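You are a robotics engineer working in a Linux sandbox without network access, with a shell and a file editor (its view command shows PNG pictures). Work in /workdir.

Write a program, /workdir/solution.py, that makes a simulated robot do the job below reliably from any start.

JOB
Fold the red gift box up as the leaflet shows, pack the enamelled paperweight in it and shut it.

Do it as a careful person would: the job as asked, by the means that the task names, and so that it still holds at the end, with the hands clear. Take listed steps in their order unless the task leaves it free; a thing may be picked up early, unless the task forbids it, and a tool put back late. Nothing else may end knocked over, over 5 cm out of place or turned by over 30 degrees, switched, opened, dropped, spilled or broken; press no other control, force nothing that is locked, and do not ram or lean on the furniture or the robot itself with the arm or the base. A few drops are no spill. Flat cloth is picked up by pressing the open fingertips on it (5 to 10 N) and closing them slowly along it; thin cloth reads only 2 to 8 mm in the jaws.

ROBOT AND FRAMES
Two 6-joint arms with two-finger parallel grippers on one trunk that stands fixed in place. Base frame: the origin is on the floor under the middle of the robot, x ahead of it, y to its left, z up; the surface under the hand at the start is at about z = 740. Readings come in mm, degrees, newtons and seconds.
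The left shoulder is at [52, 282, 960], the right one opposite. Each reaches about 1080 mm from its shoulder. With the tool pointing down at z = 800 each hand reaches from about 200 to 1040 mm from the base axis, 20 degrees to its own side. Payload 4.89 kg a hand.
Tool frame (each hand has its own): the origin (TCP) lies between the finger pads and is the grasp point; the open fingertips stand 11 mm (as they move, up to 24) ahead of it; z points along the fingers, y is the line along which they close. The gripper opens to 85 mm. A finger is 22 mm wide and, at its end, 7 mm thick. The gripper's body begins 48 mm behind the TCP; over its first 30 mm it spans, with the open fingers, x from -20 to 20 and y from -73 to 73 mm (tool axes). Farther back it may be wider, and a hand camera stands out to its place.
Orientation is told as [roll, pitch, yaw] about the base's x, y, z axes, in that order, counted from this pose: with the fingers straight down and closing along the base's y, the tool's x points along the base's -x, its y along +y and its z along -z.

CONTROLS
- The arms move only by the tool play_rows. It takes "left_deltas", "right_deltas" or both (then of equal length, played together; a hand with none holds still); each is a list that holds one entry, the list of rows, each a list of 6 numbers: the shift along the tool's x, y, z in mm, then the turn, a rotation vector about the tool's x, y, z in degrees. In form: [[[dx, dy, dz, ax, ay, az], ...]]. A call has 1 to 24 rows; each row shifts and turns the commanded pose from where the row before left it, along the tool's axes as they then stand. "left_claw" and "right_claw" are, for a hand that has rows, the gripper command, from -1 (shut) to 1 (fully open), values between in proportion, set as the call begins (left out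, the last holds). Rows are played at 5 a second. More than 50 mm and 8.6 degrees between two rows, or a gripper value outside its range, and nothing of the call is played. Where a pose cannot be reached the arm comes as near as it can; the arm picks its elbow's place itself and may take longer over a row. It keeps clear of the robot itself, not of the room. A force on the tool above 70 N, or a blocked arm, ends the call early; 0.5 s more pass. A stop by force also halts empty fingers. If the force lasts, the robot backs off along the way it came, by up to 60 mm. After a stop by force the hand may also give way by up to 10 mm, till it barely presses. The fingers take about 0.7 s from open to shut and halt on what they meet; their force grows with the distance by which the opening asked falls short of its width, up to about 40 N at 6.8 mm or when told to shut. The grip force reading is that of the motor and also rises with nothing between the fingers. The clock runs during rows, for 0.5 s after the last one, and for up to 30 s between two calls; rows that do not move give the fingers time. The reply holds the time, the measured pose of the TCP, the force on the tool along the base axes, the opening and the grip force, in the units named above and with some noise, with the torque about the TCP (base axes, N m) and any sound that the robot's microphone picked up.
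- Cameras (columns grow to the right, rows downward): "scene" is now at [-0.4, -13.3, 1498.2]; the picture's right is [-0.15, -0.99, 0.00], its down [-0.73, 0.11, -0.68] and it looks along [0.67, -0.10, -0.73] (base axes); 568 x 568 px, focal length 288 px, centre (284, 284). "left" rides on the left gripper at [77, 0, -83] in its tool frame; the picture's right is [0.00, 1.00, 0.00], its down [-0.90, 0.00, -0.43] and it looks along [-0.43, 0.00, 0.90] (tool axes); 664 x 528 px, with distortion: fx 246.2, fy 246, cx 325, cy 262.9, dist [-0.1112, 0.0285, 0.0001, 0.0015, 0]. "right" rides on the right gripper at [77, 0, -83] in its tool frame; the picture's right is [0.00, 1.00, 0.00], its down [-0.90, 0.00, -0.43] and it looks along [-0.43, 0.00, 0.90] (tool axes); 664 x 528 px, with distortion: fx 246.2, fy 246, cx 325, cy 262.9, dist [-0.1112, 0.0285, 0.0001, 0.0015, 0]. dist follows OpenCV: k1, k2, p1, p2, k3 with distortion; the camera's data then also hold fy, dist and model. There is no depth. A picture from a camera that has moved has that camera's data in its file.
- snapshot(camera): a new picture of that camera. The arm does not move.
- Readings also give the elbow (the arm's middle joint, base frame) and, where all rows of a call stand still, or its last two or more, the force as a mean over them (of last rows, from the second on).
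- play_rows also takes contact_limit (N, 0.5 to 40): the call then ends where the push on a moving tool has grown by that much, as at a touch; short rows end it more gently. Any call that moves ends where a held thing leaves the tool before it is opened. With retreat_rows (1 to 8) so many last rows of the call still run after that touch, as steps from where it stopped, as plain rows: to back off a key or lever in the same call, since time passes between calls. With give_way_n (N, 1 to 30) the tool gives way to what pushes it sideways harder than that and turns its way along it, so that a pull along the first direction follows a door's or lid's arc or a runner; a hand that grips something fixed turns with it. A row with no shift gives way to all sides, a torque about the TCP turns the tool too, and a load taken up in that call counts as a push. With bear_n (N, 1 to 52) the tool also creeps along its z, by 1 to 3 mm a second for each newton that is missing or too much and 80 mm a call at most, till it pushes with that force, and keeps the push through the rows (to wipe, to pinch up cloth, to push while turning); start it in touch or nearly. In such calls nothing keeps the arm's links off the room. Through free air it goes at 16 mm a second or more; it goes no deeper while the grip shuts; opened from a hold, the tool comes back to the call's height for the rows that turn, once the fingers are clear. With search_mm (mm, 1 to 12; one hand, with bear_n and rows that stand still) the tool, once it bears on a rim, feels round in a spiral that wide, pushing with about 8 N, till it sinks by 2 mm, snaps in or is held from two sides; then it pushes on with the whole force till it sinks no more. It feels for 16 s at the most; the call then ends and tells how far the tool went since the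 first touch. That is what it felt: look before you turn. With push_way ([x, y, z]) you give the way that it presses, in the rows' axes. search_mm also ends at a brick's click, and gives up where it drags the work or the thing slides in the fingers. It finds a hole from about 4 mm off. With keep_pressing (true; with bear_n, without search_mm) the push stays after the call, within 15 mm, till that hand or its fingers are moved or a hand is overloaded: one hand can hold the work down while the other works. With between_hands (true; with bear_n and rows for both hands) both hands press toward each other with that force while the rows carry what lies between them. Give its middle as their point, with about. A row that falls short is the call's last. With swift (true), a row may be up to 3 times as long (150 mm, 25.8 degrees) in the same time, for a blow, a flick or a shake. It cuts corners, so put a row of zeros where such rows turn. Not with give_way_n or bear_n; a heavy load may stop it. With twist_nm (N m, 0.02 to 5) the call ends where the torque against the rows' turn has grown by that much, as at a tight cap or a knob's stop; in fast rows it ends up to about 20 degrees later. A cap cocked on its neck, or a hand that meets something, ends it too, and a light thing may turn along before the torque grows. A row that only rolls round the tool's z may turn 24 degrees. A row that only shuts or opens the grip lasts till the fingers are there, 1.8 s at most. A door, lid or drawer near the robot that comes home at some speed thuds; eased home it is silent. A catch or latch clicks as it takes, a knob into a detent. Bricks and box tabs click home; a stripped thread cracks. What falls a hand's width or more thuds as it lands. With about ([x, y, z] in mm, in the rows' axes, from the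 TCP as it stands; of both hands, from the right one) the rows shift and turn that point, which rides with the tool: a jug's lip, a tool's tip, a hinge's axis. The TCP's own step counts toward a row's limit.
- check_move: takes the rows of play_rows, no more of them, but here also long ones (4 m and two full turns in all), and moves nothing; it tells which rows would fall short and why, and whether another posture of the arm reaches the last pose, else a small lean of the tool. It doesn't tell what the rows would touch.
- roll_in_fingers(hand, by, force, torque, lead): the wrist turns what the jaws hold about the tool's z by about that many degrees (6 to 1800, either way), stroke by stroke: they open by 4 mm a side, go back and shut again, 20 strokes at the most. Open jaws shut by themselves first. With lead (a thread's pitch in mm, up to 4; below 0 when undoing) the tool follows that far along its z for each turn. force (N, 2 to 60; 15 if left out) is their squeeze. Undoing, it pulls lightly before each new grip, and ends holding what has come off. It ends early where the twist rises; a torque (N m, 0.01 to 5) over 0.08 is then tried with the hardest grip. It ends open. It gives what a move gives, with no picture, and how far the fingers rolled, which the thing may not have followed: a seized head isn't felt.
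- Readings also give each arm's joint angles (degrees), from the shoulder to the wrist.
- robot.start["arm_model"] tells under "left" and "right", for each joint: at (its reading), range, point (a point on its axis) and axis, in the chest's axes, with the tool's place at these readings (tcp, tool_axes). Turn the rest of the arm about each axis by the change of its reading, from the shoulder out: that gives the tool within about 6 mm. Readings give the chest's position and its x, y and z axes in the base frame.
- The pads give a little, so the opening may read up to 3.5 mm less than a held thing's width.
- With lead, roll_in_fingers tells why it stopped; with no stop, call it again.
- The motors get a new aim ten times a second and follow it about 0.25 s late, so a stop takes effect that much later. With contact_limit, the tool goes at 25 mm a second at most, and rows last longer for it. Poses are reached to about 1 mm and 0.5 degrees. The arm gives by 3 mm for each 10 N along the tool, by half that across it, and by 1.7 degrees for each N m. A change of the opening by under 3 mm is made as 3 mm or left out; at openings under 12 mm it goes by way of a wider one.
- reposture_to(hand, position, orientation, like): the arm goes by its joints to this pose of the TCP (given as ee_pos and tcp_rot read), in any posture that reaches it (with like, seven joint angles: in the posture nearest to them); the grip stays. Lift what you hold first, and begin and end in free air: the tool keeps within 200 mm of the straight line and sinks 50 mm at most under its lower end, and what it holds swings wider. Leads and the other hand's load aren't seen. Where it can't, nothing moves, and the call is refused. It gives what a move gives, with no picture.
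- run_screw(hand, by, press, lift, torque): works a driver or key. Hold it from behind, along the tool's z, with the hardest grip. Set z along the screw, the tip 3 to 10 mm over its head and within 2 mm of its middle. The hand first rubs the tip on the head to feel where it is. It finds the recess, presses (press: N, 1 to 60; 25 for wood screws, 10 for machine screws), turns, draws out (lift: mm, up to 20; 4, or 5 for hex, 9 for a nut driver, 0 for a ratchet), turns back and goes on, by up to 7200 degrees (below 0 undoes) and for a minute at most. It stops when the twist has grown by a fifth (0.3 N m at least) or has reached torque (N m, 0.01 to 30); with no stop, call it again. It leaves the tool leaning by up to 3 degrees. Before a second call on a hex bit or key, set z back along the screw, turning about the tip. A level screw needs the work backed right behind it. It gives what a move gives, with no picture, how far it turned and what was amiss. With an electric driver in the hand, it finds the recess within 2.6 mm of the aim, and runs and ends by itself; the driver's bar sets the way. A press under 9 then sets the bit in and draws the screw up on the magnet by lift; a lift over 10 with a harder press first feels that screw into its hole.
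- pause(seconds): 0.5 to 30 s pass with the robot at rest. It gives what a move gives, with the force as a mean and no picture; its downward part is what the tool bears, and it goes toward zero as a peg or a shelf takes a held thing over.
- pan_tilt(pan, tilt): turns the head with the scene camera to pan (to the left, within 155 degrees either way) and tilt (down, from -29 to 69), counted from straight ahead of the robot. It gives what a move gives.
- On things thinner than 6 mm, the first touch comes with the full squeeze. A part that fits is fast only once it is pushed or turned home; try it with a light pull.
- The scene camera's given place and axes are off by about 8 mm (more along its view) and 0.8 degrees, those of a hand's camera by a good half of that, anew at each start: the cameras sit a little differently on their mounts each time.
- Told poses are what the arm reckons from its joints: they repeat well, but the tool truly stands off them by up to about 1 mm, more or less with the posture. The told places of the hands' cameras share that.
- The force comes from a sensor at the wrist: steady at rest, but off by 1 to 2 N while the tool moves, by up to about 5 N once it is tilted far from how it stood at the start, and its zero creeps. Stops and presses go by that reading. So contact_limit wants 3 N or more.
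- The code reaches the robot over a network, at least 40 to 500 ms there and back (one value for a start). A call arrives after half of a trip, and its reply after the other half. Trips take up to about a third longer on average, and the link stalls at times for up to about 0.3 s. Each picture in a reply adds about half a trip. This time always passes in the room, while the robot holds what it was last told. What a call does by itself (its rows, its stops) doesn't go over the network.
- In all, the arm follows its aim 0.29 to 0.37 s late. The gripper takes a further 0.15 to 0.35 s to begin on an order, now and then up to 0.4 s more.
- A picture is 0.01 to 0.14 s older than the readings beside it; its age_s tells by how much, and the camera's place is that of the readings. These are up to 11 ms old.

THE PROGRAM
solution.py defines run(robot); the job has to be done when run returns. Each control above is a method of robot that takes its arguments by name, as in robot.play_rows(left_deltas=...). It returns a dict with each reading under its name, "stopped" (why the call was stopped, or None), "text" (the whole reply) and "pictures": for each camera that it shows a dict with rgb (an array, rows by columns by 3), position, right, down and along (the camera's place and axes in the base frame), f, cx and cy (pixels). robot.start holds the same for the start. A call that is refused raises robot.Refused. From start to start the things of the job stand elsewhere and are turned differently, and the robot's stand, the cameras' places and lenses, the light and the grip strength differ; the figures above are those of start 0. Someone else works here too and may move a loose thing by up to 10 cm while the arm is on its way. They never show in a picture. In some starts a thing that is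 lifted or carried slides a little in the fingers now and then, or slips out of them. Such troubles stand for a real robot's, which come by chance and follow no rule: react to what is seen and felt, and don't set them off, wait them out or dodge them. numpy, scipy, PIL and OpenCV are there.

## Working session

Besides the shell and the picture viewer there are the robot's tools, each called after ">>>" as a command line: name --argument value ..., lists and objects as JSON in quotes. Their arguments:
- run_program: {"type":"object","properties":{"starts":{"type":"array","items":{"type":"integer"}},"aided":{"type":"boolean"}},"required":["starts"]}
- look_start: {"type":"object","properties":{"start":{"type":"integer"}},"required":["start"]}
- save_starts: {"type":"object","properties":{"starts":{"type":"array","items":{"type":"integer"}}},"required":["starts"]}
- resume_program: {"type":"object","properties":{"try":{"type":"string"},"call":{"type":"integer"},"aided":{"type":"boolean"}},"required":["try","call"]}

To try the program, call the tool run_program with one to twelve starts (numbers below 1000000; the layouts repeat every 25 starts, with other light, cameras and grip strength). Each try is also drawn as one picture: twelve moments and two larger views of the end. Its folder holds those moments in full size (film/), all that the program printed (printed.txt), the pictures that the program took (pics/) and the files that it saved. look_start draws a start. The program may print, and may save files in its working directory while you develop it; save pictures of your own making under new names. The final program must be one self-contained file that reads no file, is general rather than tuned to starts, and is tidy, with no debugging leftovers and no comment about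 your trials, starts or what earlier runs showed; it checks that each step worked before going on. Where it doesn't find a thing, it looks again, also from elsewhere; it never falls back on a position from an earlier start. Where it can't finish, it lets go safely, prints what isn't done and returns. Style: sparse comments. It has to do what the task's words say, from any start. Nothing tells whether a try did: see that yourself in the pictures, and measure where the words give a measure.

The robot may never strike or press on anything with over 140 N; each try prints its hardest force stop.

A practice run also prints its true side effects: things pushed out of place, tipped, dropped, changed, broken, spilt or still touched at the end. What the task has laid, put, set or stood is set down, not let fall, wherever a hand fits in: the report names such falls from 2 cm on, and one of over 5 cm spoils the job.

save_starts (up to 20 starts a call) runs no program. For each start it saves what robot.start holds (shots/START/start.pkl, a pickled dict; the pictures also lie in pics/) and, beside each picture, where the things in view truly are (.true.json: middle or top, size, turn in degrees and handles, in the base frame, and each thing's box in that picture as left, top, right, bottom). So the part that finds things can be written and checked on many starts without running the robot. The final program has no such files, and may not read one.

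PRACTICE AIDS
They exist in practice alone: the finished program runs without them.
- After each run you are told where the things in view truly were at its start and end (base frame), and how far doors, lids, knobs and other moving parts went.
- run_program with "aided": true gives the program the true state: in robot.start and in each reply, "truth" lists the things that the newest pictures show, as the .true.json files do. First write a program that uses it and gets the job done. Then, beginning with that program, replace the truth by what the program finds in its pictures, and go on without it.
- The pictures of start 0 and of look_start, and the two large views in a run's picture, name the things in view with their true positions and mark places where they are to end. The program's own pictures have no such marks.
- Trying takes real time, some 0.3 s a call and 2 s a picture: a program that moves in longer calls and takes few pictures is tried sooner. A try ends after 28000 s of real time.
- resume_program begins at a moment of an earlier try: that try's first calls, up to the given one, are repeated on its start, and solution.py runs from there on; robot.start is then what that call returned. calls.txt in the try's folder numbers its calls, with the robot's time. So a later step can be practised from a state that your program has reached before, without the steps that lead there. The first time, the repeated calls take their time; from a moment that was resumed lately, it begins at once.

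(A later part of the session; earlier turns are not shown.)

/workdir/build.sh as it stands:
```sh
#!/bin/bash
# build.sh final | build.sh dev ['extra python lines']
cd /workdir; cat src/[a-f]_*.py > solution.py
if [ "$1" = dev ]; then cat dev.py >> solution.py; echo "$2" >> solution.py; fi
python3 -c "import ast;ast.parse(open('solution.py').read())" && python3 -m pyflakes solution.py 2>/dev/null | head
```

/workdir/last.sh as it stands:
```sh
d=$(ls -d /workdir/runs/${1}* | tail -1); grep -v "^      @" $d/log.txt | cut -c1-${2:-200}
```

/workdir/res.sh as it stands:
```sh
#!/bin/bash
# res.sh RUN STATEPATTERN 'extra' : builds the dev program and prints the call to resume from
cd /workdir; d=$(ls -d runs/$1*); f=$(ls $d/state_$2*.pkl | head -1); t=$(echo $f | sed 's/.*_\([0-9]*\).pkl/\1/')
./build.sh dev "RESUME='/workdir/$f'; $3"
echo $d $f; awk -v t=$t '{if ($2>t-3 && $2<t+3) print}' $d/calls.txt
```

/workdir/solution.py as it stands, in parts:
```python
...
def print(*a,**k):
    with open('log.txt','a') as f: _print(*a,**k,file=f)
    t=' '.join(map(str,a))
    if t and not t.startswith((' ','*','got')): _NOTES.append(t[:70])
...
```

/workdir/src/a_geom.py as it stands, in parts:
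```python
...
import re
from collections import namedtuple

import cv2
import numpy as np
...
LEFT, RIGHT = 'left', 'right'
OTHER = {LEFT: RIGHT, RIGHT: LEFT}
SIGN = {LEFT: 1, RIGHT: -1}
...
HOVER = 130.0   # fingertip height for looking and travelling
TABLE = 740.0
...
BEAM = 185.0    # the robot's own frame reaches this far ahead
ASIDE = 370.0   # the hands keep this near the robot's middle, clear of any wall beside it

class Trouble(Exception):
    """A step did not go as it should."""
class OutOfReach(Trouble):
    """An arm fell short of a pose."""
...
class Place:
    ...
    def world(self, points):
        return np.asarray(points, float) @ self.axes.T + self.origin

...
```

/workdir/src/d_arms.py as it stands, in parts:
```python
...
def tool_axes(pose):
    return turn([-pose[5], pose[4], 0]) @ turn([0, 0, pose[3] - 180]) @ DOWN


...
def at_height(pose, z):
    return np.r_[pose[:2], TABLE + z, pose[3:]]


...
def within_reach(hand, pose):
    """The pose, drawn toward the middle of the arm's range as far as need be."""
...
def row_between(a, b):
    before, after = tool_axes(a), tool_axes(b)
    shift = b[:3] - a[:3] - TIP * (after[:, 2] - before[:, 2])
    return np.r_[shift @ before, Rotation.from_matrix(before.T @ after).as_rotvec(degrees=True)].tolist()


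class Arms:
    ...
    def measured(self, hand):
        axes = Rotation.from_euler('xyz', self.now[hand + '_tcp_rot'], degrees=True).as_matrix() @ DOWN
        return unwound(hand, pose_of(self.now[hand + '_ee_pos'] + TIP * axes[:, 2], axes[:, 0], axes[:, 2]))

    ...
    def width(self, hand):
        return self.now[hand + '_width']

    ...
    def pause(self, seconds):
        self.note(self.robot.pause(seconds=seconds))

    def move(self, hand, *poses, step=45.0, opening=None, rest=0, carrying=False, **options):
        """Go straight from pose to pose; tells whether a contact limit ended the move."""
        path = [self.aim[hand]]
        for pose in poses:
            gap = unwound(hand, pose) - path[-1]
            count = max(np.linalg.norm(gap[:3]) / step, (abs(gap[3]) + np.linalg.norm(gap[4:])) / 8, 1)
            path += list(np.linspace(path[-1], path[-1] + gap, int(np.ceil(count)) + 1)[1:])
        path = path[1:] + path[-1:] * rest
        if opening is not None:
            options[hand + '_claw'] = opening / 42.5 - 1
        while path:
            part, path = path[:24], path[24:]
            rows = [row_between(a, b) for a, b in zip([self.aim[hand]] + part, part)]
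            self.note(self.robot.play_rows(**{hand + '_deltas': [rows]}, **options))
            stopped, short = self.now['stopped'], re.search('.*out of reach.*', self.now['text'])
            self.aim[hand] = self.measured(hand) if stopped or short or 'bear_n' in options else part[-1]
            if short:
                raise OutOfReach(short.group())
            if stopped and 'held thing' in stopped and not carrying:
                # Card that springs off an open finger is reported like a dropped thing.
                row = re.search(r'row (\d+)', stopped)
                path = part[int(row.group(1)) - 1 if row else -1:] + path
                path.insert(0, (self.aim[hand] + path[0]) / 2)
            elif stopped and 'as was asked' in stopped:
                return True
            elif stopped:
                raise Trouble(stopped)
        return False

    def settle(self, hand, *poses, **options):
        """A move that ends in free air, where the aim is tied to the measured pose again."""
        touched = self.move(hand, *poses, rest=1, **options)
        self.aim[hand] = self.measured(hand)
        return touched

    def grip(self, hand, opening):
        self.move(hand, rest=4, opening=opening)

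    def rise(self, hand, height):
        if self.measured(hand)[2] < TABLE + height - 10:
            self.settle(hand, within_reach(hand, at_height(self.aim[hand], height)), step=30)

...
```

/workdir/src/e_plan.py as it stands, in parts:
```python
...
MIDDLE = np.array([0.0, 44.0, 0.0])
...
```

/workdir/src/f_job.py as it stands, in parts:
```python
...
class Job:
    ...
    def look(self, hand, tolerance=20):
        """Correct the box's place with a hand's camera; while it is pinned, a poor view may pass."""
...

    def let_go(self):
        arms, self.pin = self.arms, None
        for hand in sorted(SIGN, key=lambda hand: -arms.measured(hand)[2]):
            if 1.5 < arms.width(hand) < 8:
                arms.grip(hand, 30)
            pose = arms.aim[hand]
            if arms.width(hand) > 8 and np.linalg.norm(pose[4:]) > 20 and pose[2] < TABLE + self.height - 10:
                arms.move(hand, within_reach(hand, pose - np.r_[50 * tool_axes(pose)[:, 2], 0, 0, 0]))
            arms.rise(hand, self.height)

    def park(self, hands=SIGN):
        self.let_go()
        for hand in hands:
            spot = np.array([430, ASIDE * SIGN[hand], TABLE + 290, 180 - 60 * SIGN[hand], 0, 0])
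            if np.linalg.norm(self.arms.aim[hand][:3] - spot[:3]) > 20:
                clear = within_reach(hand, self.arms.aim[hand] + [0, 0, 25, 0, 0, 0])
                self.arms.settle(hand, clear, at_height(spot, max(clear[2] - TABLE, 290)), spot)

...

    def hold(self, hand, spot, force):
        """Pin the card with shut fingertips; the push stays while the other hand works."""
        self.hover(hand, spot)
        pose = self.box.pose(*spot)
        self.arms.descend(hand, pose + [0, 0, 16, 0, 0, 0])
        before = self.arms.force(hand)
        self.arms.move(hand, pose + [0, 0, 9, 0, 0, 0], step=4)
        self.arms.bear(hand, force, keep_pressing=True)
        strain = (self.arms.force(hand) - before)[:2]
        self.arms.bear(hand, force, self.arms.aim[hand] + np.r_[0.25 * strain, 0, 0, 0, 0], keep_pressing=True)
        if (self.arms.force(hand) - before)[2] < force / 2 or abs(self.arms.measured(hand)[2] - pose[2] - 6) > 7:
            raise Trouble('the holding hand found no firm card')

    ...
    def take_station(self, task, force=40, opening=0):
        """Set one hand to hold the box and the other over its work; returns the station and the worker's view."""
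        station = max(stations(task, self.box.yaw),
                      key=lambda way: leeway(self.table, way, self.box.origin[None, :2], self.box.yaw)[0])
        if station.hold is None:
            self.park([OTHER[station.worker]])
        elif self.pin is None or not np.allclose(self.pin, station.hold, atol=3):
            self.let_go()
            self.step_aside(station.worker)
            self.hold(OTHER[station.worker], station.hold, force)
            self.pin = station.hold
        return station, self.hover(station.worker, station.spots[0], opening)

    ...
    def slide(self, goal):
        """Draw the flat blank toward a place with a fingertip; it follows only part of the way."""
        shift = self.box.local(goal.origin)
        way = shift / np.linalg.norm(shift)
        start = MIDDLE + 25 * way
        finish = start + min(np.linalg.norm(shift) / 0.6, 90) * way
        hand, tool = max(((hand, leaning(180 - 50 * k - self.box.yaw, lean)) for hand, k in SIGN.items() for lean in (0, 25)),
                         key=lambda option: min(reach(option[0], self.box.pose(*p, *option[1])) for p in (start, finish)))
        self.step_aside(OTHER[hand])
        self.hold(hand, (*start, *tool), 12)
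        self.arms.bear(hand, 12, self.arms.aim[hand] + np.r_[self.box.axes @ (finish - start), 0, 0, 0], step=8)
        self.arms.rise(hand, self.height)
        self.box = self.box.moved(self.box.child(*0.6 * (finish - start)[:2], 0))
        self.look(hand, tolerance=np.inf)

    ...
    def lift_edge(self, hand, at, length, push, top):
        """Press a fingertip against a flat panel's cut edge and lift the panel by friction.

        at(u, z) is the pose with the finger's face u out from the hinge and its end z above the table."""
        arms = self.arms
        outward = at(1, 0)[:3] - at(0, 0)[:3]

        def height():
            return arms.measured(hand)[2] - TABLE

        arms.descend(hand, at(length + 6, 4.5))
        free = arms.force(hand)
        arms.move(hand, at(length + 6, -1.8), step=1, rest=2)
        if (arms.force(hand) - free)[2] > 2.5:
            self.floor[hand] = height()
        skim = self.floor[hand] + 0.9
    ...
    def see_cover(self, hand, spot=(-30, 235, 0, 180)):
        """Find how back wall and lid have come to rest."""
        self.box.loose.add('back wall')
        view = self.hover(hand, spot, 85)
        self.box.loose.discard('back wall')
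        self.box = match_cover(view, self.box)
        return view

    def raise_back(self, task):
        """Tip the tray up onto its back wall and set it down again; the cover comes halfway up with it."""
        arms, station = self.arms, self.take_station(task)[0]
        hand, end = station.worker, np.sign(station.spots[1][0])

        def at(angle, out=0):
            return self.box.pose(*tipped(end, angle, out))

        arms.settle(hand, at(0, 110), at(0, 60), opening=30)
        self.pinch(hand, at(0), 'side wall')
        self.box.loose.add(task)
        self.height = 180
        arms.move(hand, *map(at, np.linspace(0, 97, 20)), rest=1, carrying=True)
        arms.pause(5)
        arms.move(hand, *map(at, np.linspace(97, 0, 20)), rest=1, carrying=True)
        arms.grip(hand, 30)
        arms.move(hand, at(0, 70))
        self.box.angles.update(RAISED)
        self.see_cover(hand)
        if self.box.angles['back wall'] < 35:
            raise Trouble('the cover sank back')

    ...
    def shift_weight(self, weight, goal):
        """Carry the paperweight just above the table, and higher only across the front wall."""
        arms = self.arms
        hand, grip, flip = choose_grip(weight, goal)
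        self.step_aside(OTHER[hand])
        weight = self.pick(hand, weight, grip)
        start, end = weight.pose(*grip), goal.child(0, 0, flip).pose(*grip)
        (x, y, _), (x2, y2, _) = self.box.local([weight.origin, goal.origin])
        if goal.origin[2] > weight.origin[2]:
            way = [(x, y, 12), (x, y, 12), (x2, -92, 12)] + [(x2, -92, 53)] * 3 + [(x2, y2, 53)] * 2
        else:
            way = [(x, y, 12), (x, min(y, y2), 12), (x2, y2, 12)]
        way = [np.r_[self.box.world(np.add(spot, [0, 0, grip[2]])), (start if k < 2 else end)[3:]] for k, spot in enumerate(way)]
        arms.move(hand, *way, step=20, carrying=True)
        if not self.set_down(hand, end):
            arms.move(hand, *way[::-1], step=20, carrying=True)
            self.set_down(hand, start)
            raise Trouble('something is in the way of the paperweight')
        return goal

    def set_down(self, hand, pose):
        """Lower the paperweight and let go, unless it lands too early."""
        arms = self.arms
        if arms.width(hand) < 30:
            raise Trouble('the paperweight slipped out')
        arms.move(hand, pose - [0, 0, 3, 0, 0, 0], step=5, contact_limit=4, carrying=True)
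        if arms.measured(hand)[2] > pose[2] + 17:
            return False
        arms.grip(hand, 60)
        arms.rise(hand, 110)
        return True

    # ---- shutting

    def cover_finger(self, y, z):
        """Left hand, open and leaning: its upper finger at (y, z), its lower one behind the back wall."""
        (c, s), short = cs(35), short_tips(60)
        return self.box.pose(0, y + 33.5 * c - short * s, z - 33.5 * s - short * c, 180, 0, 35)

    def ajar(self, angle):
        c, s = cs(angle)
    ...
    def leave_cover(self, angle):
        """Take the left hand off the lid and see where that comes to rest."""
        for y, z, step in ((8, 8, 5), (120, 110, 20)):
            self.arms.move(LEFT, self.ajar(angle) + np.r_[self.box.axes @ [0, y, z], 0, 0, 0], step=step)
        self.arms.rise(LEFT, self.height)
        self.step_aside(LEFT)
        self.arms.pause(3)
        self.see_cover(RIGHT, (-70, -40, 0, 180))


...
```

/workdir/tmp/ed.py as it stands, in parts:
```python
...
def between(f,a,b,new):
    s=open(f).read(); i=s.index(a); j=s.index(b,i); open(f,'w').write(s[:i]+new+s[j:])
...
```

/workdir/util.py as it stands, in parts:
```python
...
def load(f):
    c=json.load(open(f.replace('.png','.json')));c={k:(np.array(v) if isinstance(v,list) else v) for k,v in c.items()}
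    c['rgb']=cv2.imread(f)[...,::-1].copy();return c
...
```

```bash
cd /workdir && cat runs/052_start0/solution.py | tail -30; python3 -c "
import pickle
d=pickle.load(open('runs/052_start0/probe.pkl','rb'))
print(type(d),len(d))
for x in (list(d.items()) if isinstance(d,dict) else d)[:8]: print(str(x)[:700])
"
```

```text
    def rise(self, hand, height):
        if self.measured(hand)[2] < TABLE + height - 10:
            self.settle(hand, within_reach(hand, at_height(self.aim[hand], height)), step=30)

    def descend(self, hand, pose, careful_from=60):
        """Down to a pose that should be in free air, feeling the way over the last stretch."""
        self.move(hand, at_height(pose, max(careful_from, pose[2] - TABLE)))
        if self.settle(hand, pose, step=10, contact_limit=6):
            raise Trouble(f'the {hand} hand met something on its way down')

    def bear(self, hand, force, *poses, **options):
        down = (tool_axes(self.aim[hand]).T @ [0, 0, -1]).tolist()
        self.move(hand, *poses, rest=3, bear_n=force, push_way=down, **options)
def run(robot):
    import pickle
    arms=Arms(robot); rng=np.random.default_rng(0); hand=LEFT
    arms.settle(RIGHT,np.array([430,-370,TABLE+290,240,0,0.]))
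    arms.settle(hand,np.array([450,200,TABLE+200,180,0,0.]),opening=50)
    data=[]
    for n in range(500):
        lean=rng.choice([0,28,35,45,55]); lb=rng.uniform(20,200) if rng.random()<.7 else rng.uniform(-180,180)
        az=rng.uniform(80,280); z=rng.choice([0,20,60,100,130,180]); b=rng.uniform(-65,15)
        poses=[unwound(hand,np.array([60+r*cs(b)[0],420+r*cs(b)[1],TABLE+z,az,lean*cs(lb)[0],lean*cs(lb)[1]])) for r in np.linspace(560,170,22)]
        poses=[(arms.aim[hand]+poses[0])/2]+poses
        rows=[row_between(a,b) for a,b in zip([arms.aim[hand]]+poses,poses)]
        try: t=robot.check_move(**{hand+'_deltas':[rows]})['text']
        except robot.Refused as e: continue
        data.append((poses,t))
    pickle.dump(data,open('probe.pkl','wb'))
<class 'list'> 500
([array([535.09983807, 310.20112785, 889.9       , 131.60276355,
        24.42039106,  12.64493972]), array([619.99967615, 420.6022557 , 840.        ,  83.30552711,
        48.84078211,  25.28987945]), array([601.42825832, 420.58228293, 840.        ,  83.30552711,
        48.84078211,  25.28987945]), array([582.85684049, 420.56231016, 840.        ,  83.30552711,
        48.84078211,  25.28987945]), array([564.28542266, 420.5423374 , 840.        ,  83.30552711,
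        48.84078211,  25.28987945]), array([545.71400482, 420.52236463, 840.        ,  83.30552711,
        48.84078211,  25.28987945]), array([527.14258699, 420.50239187, 840.        ,  83.30552711,
        48.84078211,  25.28987945])
([array([531.00939079, 357.58656071, 929.9       , 184.31249915,
       -19.73755751,  10.80179723]), array([611.81878159, 515.37312142, 920.        , 188.72499829,
       -39.47511503,  21.60359446]), array([593.51866893, 512.21023729, 920.        , 188.72499829,
       -39.47511503,  21.60359446]), array([575.21855628, 509.04735316, 920.        , 188.72499829,
       -39.47511503,  21.60359446]), array([556.91844362, 505.88446903, 920.        , 188.72499829,
       -39.47511503,  21.60359446]), array([538.61833097, 502.7215849 , 920.        , 188.72499829,
       -39.47511503,  21.60359446]), array([520.31821831, 499.55870077, 920.        , 188.72499829,
       -39.47511503,  21.60359446])
([array([533.22885963, 277.5837898 , 904.9       , 133.30855753,
       -13.93157097,   1.38250869]), array([616.25771926, 355.3675796 , 870.        ,  86.71711506,
       -27.86314194,   2.76501738]), array([597.81039693, 357.5110017 , 870.        ,  86.71711506,
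       -27.86314194,   2.76501738]), array([579.36307461, 359.65442381, 870.        ,  86.71711506,
       -27.86314194,   2.76501738]), array([560.91575229, 361.79784591, 870.        ,  86.71711506,
       -27.86314194,   2.76501738]), array([542.46842997, 363.94126802, 870.        ,  86.71711506,
       -27.86314194,   2.76501738]), array([524.02110765, 366.08469012, 870.        ,  86.71711506,
       -27.86314194,   2.76501738])
([array([494.63990156, 164.91505057, 849.9       , 159.92118905,
        26.5721258 ,   7.08322881]), array([539.07980312, 130.03010114, 760.        , 139.94237811,
        53.1442516 ,  14.16645762]), array([523.19195251, 139.64644983, 760.        , 139.94237811,
        53.1442516 ,  14.16645762]), array([507.30410189, 149.26279852, 760.        , 139.94237811,
        53.1442516 ,  14.16645762]), array([491.41625128, 158.8791472 , 760.        , 139.94237811,
        53.1442516 ,  14.16645762]), array([475.52840067, 168.49549589, 760.        , 139.94237811,
        53.1442516 ,  14.16645762]), array([459.64055005, 178.11184458, 760.        , 139.94237811,
        53.1442516 ,  14.16645762])
([array([524.56199396, 233.80641413, 839.9       , 194.66895116,
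       -13.54460116,  11.08123546]), array([598.92398792, 267.81282827, 740.        , 209.43790231,
       -27.08920232,  22.16247092]), array([581.05150873, 272.85985182, 740.        , 209.43790231,
       -27.08920232,  22.16247092]), array([563.17902954, 277.90687537, 740.        , 209.43790231,
       -27.08920232,  22.16247092]), array([545.30655035, 282.95389892, 740.        , 209.43790231,
       -27.08920232,  22.16247092]), array([527.43407116, 288.00092248, 740.        , 209.43790231,
       -27.08920232,  22.16247092]), array([509.56159197, 293.04794603, 740.        , 209.43790231,
       -27.08920232,  22.16247092])
([array([527.9639533 , 247.0886715 , 869.9       , 198.50419845,
       -22.33707425,   2.70279741]), array([605.72790661, 294.377343  , 800.        , 217.1083969 ,
       -44.6741485 ,   5.40559483]), array([587.62978725, 298.5434005 , 800.        , 217.1083969 ,
       -44.6741485 ,   5.40559483]), array([569.5316679 , 302.709458  , 800.        , 217.1083969 ,
       -44.6741485 ,   5.40559483]), array([551.43354855, 306.87551551, 800.        , 217.1083969 ,
       -44.6741485 ,   5.40559483]), array([533.3354292 , 311.04157301, 800.        , 217.1083969 ,
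       -44.6741485 ,   5.40559483]), array([515.23730985, 315.20763051, 800.        , 217.1083969 ,
       -44.6741485 ,   5.40559483])
([array([512.89545294, 200.62280915, 904.9       , 202.09883402,
        19.67572628,  19.21238651]), array([575.59090589, 201.44561829, 870.        , 224.29766804,
        39.35145256,  38.42477302]), array([558.49222789, 208.69359524, 870.        , 224.29766804,
        39.35145256,  38.42477302]), array([541.39354989, 215.94157218, 870.        , 224.29766804,
        39.35145256,  38.42477302]), array([524.29487189, 223.18954913, 870.        , 224.29766804,
        39.35145256,  38.42477302]), array([507.19619388, 230.43752607, 870.        , 224.29766804,
        39.35145256,  38.42477302]), array([490.09751588, 237.68550301, 870.        , 224.29766804,
        39.35145256,  38.42477302])
([array([ 4.80538730e+02,  1.43835617e+02,  8.49900000e+02,  2.23354352e+02,
       -1.39999752e+01, -2.63429817e-02]), array([ 5.10877459e+02,  8.78712345e+01,  7.60000000e+02,  2.66808703e+02,
       -2.79999504e+01, -5.26859633e-02]), array([ 4.95924890e+02,  9.88857089e+01,  7.60000000e+02,  2.66808703e+02,
       -2.79999504e+01, -5.26859633e-02]), array([ 4.80972322e+02,  1.09900183e+02,  7.60000000e+02,  2.66808703e+02,
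       -2.79999504e+01, -5.26859633e-02]), array([ 4.66019753e+02,  1.20914658e+02,  7.60000000e+02,  2.66808703e+02,
       -2.79999504e+01, -5.26859633e-02]), array([ 4.51067184e+02,  1.31929132e+02,  7.60000000e+02,  2.66808703e+02,
       -2.79999504e+01, -5.268596
```

```bash
cd /workdir && python3 -c "
import pickle,re,collections
d=pickle.load(open('runs/052_start0/probe.pkl','rb'))
c=collections.Counter(re.sub(r'[-0-9.]+','N',t)[:330] for p,t in d)
for t,n in c.most_common(6): print(n,repr(t))
print(collections.Counter(m for p,t in d for m in set(re.findall(r'row \d+: ([^;]*);',t))))
print([t for p,t in d if 'fall short' in t][3][:900])
"
```

```text
96 'every row is in reach'
61 "left hand would fall short: row N, N (row N: the arm would meet the robot's body; short by N mm and N degrees; no clear posture reaches the last pose from here; it does with the tool turned by [N, N, N] degrees about the base axes)"
26 "left hand would fall short: row N, N, N, N, N, N (row N: the arm would meet the robot's body; short by N mm and N degrees; no clear posture reaches the last pose from here)"
26 "left hand would fall short: row N, N, N (row N: the arm would meet the robot's body; short by N mm and N degrees; no clear posture reaches the last pose from here; it does with the tool turned by [N, N, N] degrees about the base axes)"
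22 "left hand would fall short: row N, N, N, N, N, N, N, N, N, N, N, N, N (row N: the arm would meet the robot's body; short by N mm and N degrees; no clear posture reaches the last pose from here)"
22 "left hand would fall short: row N, N, N, N, N, N (row N: the arm would meet the robot's body; short by N mm and N degrees; no clear posture reaches the last pose from here; it does with the tool turned by [N, N, N] degrees about the base axes)"
Counter({"the arm would meet the robot's body": 401, 'joint 6 at its end (1 is at the shoulder)': 2, 'the arm would meet the other arm': 1})
left hand would fall short: row 9, 10, 11, 12, 13, 14, 15, 16, 17, 18, 19, 20, 21, 22, 23 (row 9: the arm would meet the robot's body; short by 11.0 mm and 0.0 degrees; no clear posture reaches the last pose from here)
```

```bash
cd /workdir && python3 -c "
import json,glob,collections
S=collections.defaultdict(list)
for f in sorted(glob.glob('shots/*/pics/*scene.true.json')):
    d=json.load(open(f)); d=d['things'] if isinstance(d,dict) else d
    for x in d:
        if 'gift box ' in x['name']: continue
        S[x['name']].append((x.get('centre') or x.get('top'),x.get('size')))
import numpy as np
for n,v in S.items():
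    c=np.array([a for a,b in v]); print(n,len(v),v[0][1],c.min(0).round(),c.max(0).round())
"; ls shots | tr '\n' ' '
```

```text
red gift box 25 [183.0, 113.0, 3.0] [361. -94. 741.] [860. 145. 741.]
enamelled paperweight 25 [130.0, 42.0, 22.0] [ 399. -392.  751.] [971. -43. 751.]
box leaflet 2 [420.0, 193.0, 265.0] [702.  27. 873.] [703.  72. 873.]
0 1 10 11 12 13 14 15 16 17 18 19 2 20 21 22 23 24 3 4 5 6 7 8 9 
```

View /workdir/runs/053_start17/film.png

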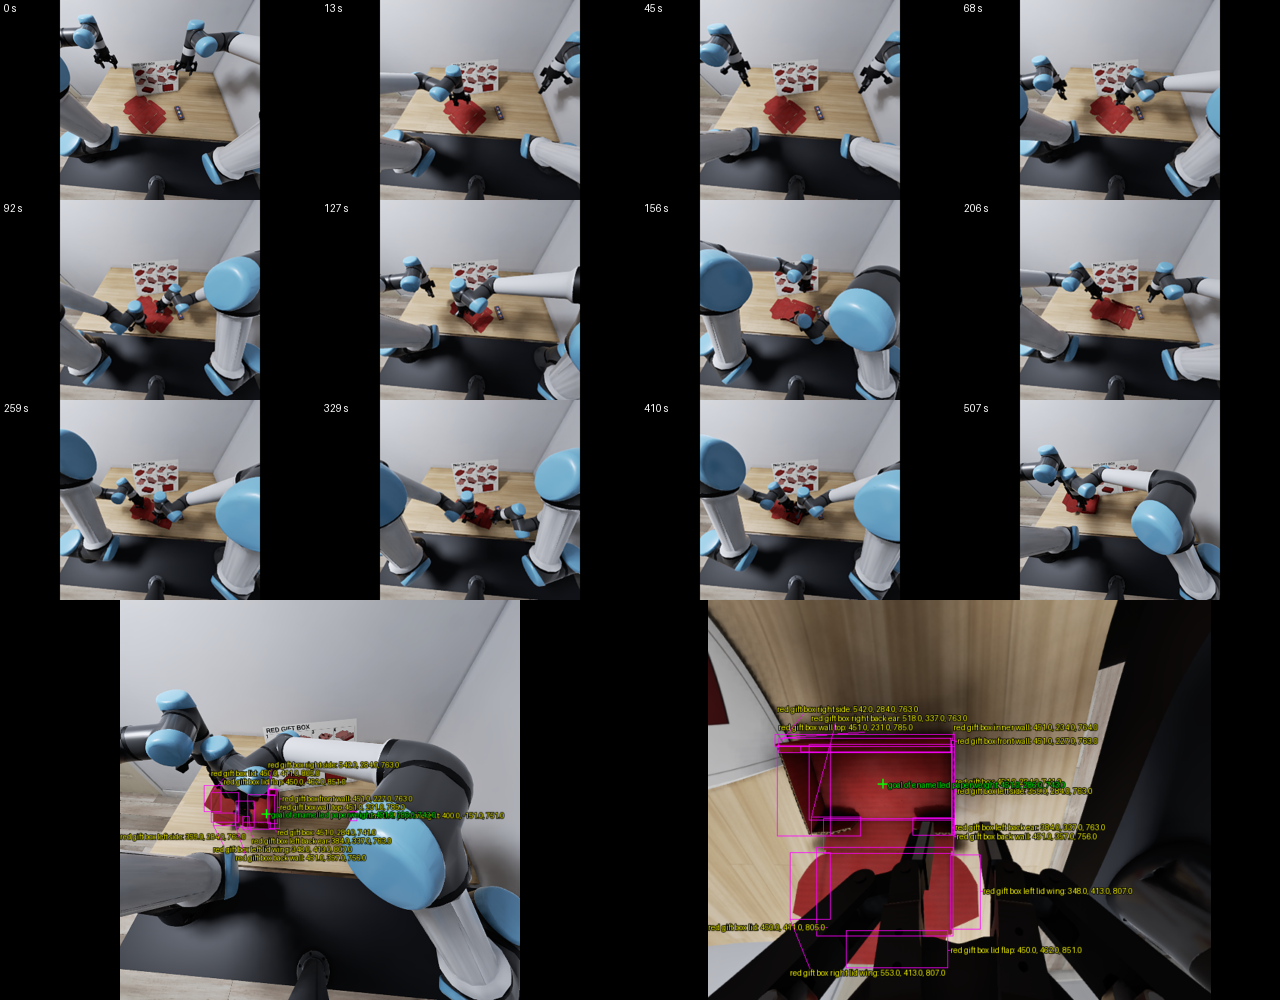

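```bash
cd /workdir && cp -r src old/src_053 && cat > tmp/e1.py <<'EOF'
import sys; sys.path.insert(0,'tmp'); from ed import *
sub(A,"from collections import namedtuple\n","from collections import namedtuple\nfrom contextlib import suppress\n")
sub(A,"ASIDE = 370.0   # the hands keep this near the robot's middle, clear of any wall beside it",
      "ASIDE = 370.0   # the hands park this far from the robot's middle, clear of the wall on its right")
sub(D,'''    def move(self, hand, *poses, step=45.0''','''    def check(self, hand, path):
        picks = [path[k] for k in np.unique(np.linspace(0, len(path) - 1, 25).round().astype(int))]
        rows = [row_between(a, b) for a, b in zip(picks, picks[1:])]
        verdict = self.robot.check_move(**{hand + '_deltas': [rows]})['text']
        if 'would fall short' in verdict:
            raise OutOfReach(verdict)

    def move(self, hand, *poses, step=45.0''')
sub(D,'''        path = path[1:] + path[-1:] * rest
''','''        if 'bear_n' not in options and np.linalg.norm(path[-1][:3] - path[0][:3]) > 100:
            self.check(hand, path)
        path = path[1:] + path[-1:] * rest
''')
between(F,"    def let_go(self):","    def hold(self",'''    def lift_clear(self, hand):
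        arms, self.pin = self.arms, None
        if 1.5 < arms.width(hand) < 8:
            arms.grip(hand, 30)
        pose = arms.aim[hand]
        if arms.width(hand) > 8 and np.linalg.norm(pose[4:]) > 20 and pose[2] < TABLE + self.height - 10:
            arms.move(hand, within_reach(hand, pose - np.r_[50 * tool_axes(pose)[:, 2], 0, 0, 0]))
        arms.rise(hand, self.height)

    def let_go(self):
        for hand in sorted(SIGN, key=lambda hand: -self.arms.measured(hand)[2]):
            self.lift_clear(hand)

    def retire(self, hand, aside=ASIDE, height=290):
        self.lift_clear(hand)
        spot = within_reach(hand, np.array([430, aside * SIGN[hand], TABLE + height, 180 - 60 * SIGN[hand], 0, 0]))
        if np.linalg.norm(self.arms.aim[hand][:3] - spot[:3]) > 20:
            clear = within_reach(hand, self.arms.aim[hand] + [0, 0, 20, 0, 0, 0])
            self.arms.settle(hand, clear, at_height(spot, max(clear[2] - TABLE, height)), spot)

    def park(self):
        """Both hands out of the scene camera's way; one that the other blocks goes second."""
        hands = sorted(SIGN, key=lambda hand: SIGN[hand] * self.arms.aim[hand][1])
        with suppress(OutOfReach):
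            self.let_go()
            self.retire(hands[0])
        for hand in hands[::-1]:
            self.retire(hand)

    def step_aside(self, hand, *places, gap=290):
        """Take a hand out of the other's way, to its own side of the box and of these places."""
        k = SIGN[hand]
        aside = gap + max(k * place.world(MIDDLE)[1] for place in (self.box, *places))
        if k * self.arms.aim[hand][1] > aside - 20:
            self.lift_clear(hand)
        elif hand == RIGHT and aside > ASIDE:
            self.retire(hand)
        else:
            self.retire(hand, aside, self.height + 20)

    def hover(self, hand, spot, opening=0):
        self.arms.rise(hand, self.height)
        if self.pin is None:
            self.step_aside(OTHER[hand])
        self.arms.settle(hand, at_height(self.box.pose(*spot), self.height), opening=opening)
        return self.look(hand)

''')
sub(F,'''            self.park([OTHER[station.worker]])
''','''            self.let_go()
            self.step_aside(OTHER[station.worker], gap=450)
''')
sub(F,'''            self.let_go()
            self.step_aside(station.worker)
''','''            self.let_go()
''')
sub(F,'''        self.step_aside(OTHER[hand])
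        self.hold(hand, (*start, *tool), 12)''','''        self.hold(hand, (*start, *tool), 12)''')
sub(F,'''        self.step_aside(OTHER[hand])
        self.hover(hand, grip, opening=30)''','''        self.step_aside(OTHER[hand], *way, gap=330)
        self.hover(hand, grip, opening=30)''')
sub(F,'''        self.see_cover(hand)
        if self.box.angles['back wall'] < 35''','''        self.see_cover(LEFT)
        if self.box.angles['back wall'] < 35''')
sub(F,'''        self.step_aside(LEFT)
        self.arms.pause(3)''','''        self.arms.pause(3)''')
sub(F,'''        arms = self.arms
        for height, shift in ((HOVER, 130)''','''        arms = self.arms
        arms.rise(hand, self.height)
        arms.move(hand, within_reach(hand, at_height(weight.pose(*grip), self.height)))
        for height, shift in ((HOVER, 130)''')
sub(F,'''        self.step_aside(OTHER[hand])
        weight = self.pick''','''        self.step_aside(OTHER[hand], weight, gap=350)
        weight = self.pick''')
between(F,"        arms.move(hand, *way, step=20, carrying=True)\n","    # ---- shutting",'''        try:
            arms.move(hand, *way, step=20, carrying=True)
            if not self.lower(hand, end[2]):
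                arms.move(hand, *way[::-1], step=20, carrying=True)
                raise Trouble('something is in the way of the paperweight')
        except Trouble:
            self.lower(hand, start[2])
            raise
        finally:
            arms.grip(hand, 60)
        arms.rise(hand, 110)
        return goal

    def lower(self, hand, z):
        """Set the paperweight down; tells whether it came near the height where it should land."""
        arms = self.arms
        for limit in (4, 6, 8):
            if arms.width(hand) < 30:
                raise Trouble('the paperweight slipped out')
            arms.move(hand, at_height(arms.aim[hand], z - TABLE - 3), step=5, contact_limit=limit, carrying=True)
            if arms.measured(hand)[2] < z + 4:
                break
        return arms.measured(hand)[2] < z + 17

''')
EOF
python3 tmp/e1.py && ./build.sh dev "" && ./res.sh 053_start9 pack "" && ./res.sh 053_start17 wing+ ""
```

```text
runs/053_start9 runs/053_start9/state_pack_665.pkl
295 662.1 s play_rows
296 663.3 s play_rows
297 665.3 s play_rows
298 665.5 s snapshot
runs/053_start17 runs/053_start17/state_wing+_473.pkl
222 473.0 s play_rows
223 473.1 s snapshot
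```

```bash
cd /workdir && cat > tmp/e2.py <<'EOF'
import sys; sys.path.insert(0,'tmp'); from ed import *
between(F,"        try:\n            arms.move(hand, *way, step=20, carrying=True)\n","        finally:\n            arms.grip(hand, 60)",'''        try:
            arms.move(hand, *way, step=20, carrying=True)
            self.lower(hand, end[2])
        except Trouble:
            if arms.width(hand) > 30:
                nearest = np.argmin([np.linalg.norm((pose - arms.aim[hand])[:2]) for pose in way[::-1]])
                arms.move(hand, *way[::-1][nearest:], step=20, carrying=True)
                self.lower(hand, start[2])
            raise
''')
sub(F,'''        """Set the paperweight down; tells whether it came near the height where it should land."""
''','')
sub(F,'''        return arms.measured(hand)[2] < z + 17
''','''        if arms.measured(hand)[2] > z + 17:
            raise Trouble('something is in the way of the paperweight')
''')
EOF
python3 tmp/e2.py && ./res.sh 053_start9 pack ""; grep -n "def shift_weight" -A48 src/f_job.py
```

```text
runs/053_start9 runs/053_start9/state_pack_665.pkl
295 662.1 s play_rows
296 663.3 s play_rows
297 665.3 s play_rows
298 665.5 s snapshot
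547:    def shift_weight(self, weight, goal):
548-        """Carry the paperweight just above the table, and higher only across the front wall."""
549-        arms = self.arms
550-        hand, grip, flip = choose_grip(weight, goal)
551-        self.step_aside(OTHER[hand], weight, gap=350)
552-        weight = self.pick(hand, weight, grip)
553-        start, end = weight.pose(*grip), goal.child(0, 0, flip).pose(*grip)
554-        (x, y, _), (x2, y2, _) = self.box.local([weight.origin, goal.origin])
555-        if goal.origin[2] > weight.origin[2]:
556-            way = [(x, y, 12), (x, y, 12), (x2, -92, 12)] + [(x2, -92, 53)] * 3 + [(x2, y2, 53)] * 2
557-        else:
558-            way = [(x, y, 12), (x, min(y, y2), 12), (x2, y2, 12)]
559-        way = [np.r_[self.box.world(np.add(spot, [0, 0, grip[2]])), (start if k < 2 else end)[3:]] for k, spot in enumerate(way)]
560-        try:
561-            arms.move(hand, *way, step=20, carrying=True)
562-            self.lower(hand, end[2])
563-        except Trouble:
564-            if arms.width(hand) > 30:
565-                nearest = np.argmin([np.linalg.norm((pose - arms.aim[hand])[:2]) for pose in way[::-1]])
566-                arms.move(hand, *way[::-1][nearest:], step=20, carrying=True)
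567-                self.lower(hand, start[2])
568-            raise
569-        finally:
570-            arms.grip(hand, 60)
571-        arms.rise(hand, 110)
572-        return goal
573-
574-    def lower(self, hand, z):
575-        arms = self.arms
576-        for limit in (4, 6, 8):
577-            if arms.width(hand) < 30:
578-                raise Trouble('the paperweight slipped out')
579-            arms.move(hand, at_height(arms.aim[hand], z - TABLE - 3), step=5, contact_limit=limit, carrying=True)
580-            if arms.measured(hand)[2] < z + 4:
581-                break
582-        if arms.measured(hand)[2] > z + 17:
583-            raise Trouble('something is in the way of the paperweight')
584-
585-    # ---- shutting
586-
587-    def cover_finger(self, y, z):
588-        """Left hand, open and leaning: its upper finger at (y, z), its lower one behind the back wall."""
589-        (c, s), short = cs(35), short_tips(60)
590-        return self.box.pose(0, y + 33.5 * c - short * s, z - 33.5 * s - short * c, 180, 0, 35)
591-
592-    def ajar(self, angle):
593-        c, s = cs(angle)
594-        return self.cover_finger(6.5, 41 + 50 * s / c + (1.35 + 3.5 * abs(cs(angle - 35)[1])) / c)
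595-
```

>>> resume_program --try "053_start9" --call 298 --aided true

```text
start 9: the program ran to its end; ended at 834 s after 100 calls; force stops 0; side effects: none; picture: runs/054_start9/film.png
truly, at the start (base frame, mm): red gift box middle [791.0, 108.0, 741.0], turned 44.0 degrees; enamelled paperweight middle [971.0, -43.0, 751.0], turned -44.0 degrees; red gift box inside top [790.0, 109.0, 743.0], turned 44.0 degrees; red gift box lid flap middle [640.0, 267.0, 741.0], turned to 0.0 degrees (shut 90.0, open 0.0); red gift box lid middle [687.0, 217.0, 741.0], turned to -0.0 degrees (shut 90.0, open 0.0); red gift box left lid wing middle [611.0, 148.0, 741.0], turned to 0.0 degrees (shut 90.0, open 0.0); red gift box right lid wing middle [759.0, 290.0, 741.0], turned to 0.0 degrees (shut 90.0, open 0.0); red gift box back wall middle [737.0, 164.0, 741.0], turned to -0.0 degrees (shut 90.0, open 0.0); red gift box left back ear middle [656.0, 86.0, 741.0], turned to 0.0 degrees (shut 90.0, open 0.0); red gift box left front ear middle [765.0, -28.0, 741.0], turned to -0.0 degrees (shut 90.0, open 0.0); red gift box left side middle [709.0, 30.0, 741.0], turned to 0.0 degrees (shut 90.0, open 0.0); red gift box right back ear middle [819.0, 242.0, 741.0], turned to 0.0 degrees (shut 90.0, open 0.0); red gift box right side middle [873.0, 186.0, 741.0], turned to 0.0 degrees (shut 90.0, open 0.0)
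truly, at the end (base frame, mm): red gift box middle [589.0, 251.0, 741.0], turned -7.0 degrees; enamelled paperweight middle [589.0, 252.0, 754.0], turned 174.0 degrees; red gift box inside top [589.0, 252.0, 743.0], turned -7.0 degrees; red gift box left lid wing middle [503.0, 265.0, 770.0], turned to 91.2 degrees (shut 90.0, open 0.0); red gift box left back ear middle [528.0, 312.0, 763.0], turned to 89.4 degrees (shut 90.0, open 0.0); red gift box left side middle [498.0, 261.0, 763.0], turned to 88.9 degrees (shut 90.0, open 0.0); red gift box lid middle [590.0, 258.0, 785.0], turned to 91.9 degrees (shut 90.0, open 0.0); red gift box back wall middle [595.0, 308.0, 763.0], turned to 86.9 degrees (shut 90.0, open 0.0); red gift box left front ear middle [518.0, 205.0, 763.0], turned to 89.5 degrees (shut 90.0, open 0.0); red gift box wall top middle [583.0, 198.0, 785.0], turned to 81.5 degrees (shut 90.0, open 0.0); red gift box lid flap middle [584.0, 206.0, 769.0], turned to 87.3 degrees (shut 90.0, open 0.0); red gift box inner wall middle [583.0, 201.0, 764.0], turned to 97.5 degrees (shut 90.0, open 0.0); red gift box front wall middle [582.0, 194.0, 763.0], turned to 89.4 degrees (shut 90.0, open 0.0); red gift box right back ear middle [662.0, 296.0, 763.0], turned to 89.3 degrees (shut 90.0, open 0.0); red gift box right lid wing middle [675.0, 245.0, 770.0], turned to 92.1 degrees (shut 90.0, open 0.0); red gift box right side middle [680.0, 240.0, 763.0], turned to 89.8 degrees (shut 90.0, open 0.0)
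truly, parts that move: red gift box lid flap turns from 90 (shut) to 0 (open) degrees: 0 at the start, -1.8 to 105.4 on the way, 87.3 at the end; red gift box lid turns from 90 (shut) to 0 (open) degrees: -0 at the start, -2.5 to 91.9 on the way, 91.9 at the end; red gift box left lid wing turns from 90 (shut) to 0 (open) degrees: 0 at the start, 0 to 158.2 on the way, 91.2 at the end; red gift box right lid wing turns from 90 (shut) to 0 (open) degrees: 0 at the start, 0 to 159.3 on the way, 92.1 at the end; red gift box back wall turns from 90 (shut) to 0 (open) degrees: -0 at the start, -0.1 to 90.7 on the way, 86.9 at the end; red gift box left back ear turns from 90 (shut) to 0 (open) degrees: 0 at the start, -27.9 to 155.1 on the way, 89.4 at the end; red gift box left front ear turns from 90 (shut) to 0 (open) degrees: -0 at the start, -27.9 to 157.6 on the way, 89.5 at the end; red gift box left side turns from 90 (shut) to 0 (open) degrees: 0 at the start, 0 to 146.5 on the way, 88.9 at the end

fw=89 wt=82 iw=98 bw=87 l=92 fl=87 s+=90 fe+=90 be+=89 w+=92 s-=89 fe-=90 be-=89 w-=91
```

```bash
cd /workdir && ./last.sh 054_start9 200 | sed 's/| true.*//' ; ./build.sh dev ""
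```

```text
   weight scene [971. -40.] (array([0.5, 2.5]), 1)
   weight left [970. -42.] (array([-0.9,  1.1]), 0)
   weight left [970. -42.] (array([-0.9,  1.1]), 0)
   weight left [971. -41.] (array([-0.2,  1.8]), 0)
   weight right [606. 114.] (array([0.8, 0.4]), 1)
   weight right [606. 114.] (array([0.8, 0.4]), 1)
   weight right [606. 114.] (array([0.8, 0.4]), 1)
   weight right [589. 254.] (array([ 0.1, -0. ]), 0)
* pack [665.5-755] box[589. 253.]-6 est  
     r36:130/0.98 d5 err[-0.  -0.2]0.9 bw+4 l-5 ; r58:124/0.95 d1 err[0.2 0. ]0.3 bw+4 l-6
* shut [755.0-826] box[589. 251.]-6 est bw=86 l=91 
     r60:167/0.93 d1 err[0.1 0.8]0.2 bw+7 l-11 ; l69:130/0.91 d1 err[0.  1.2]-0.3 bw-1 l+1 ; r96:88/0.93 d4 err[-0.1  0.2]0.7 bw-47 l-90
```

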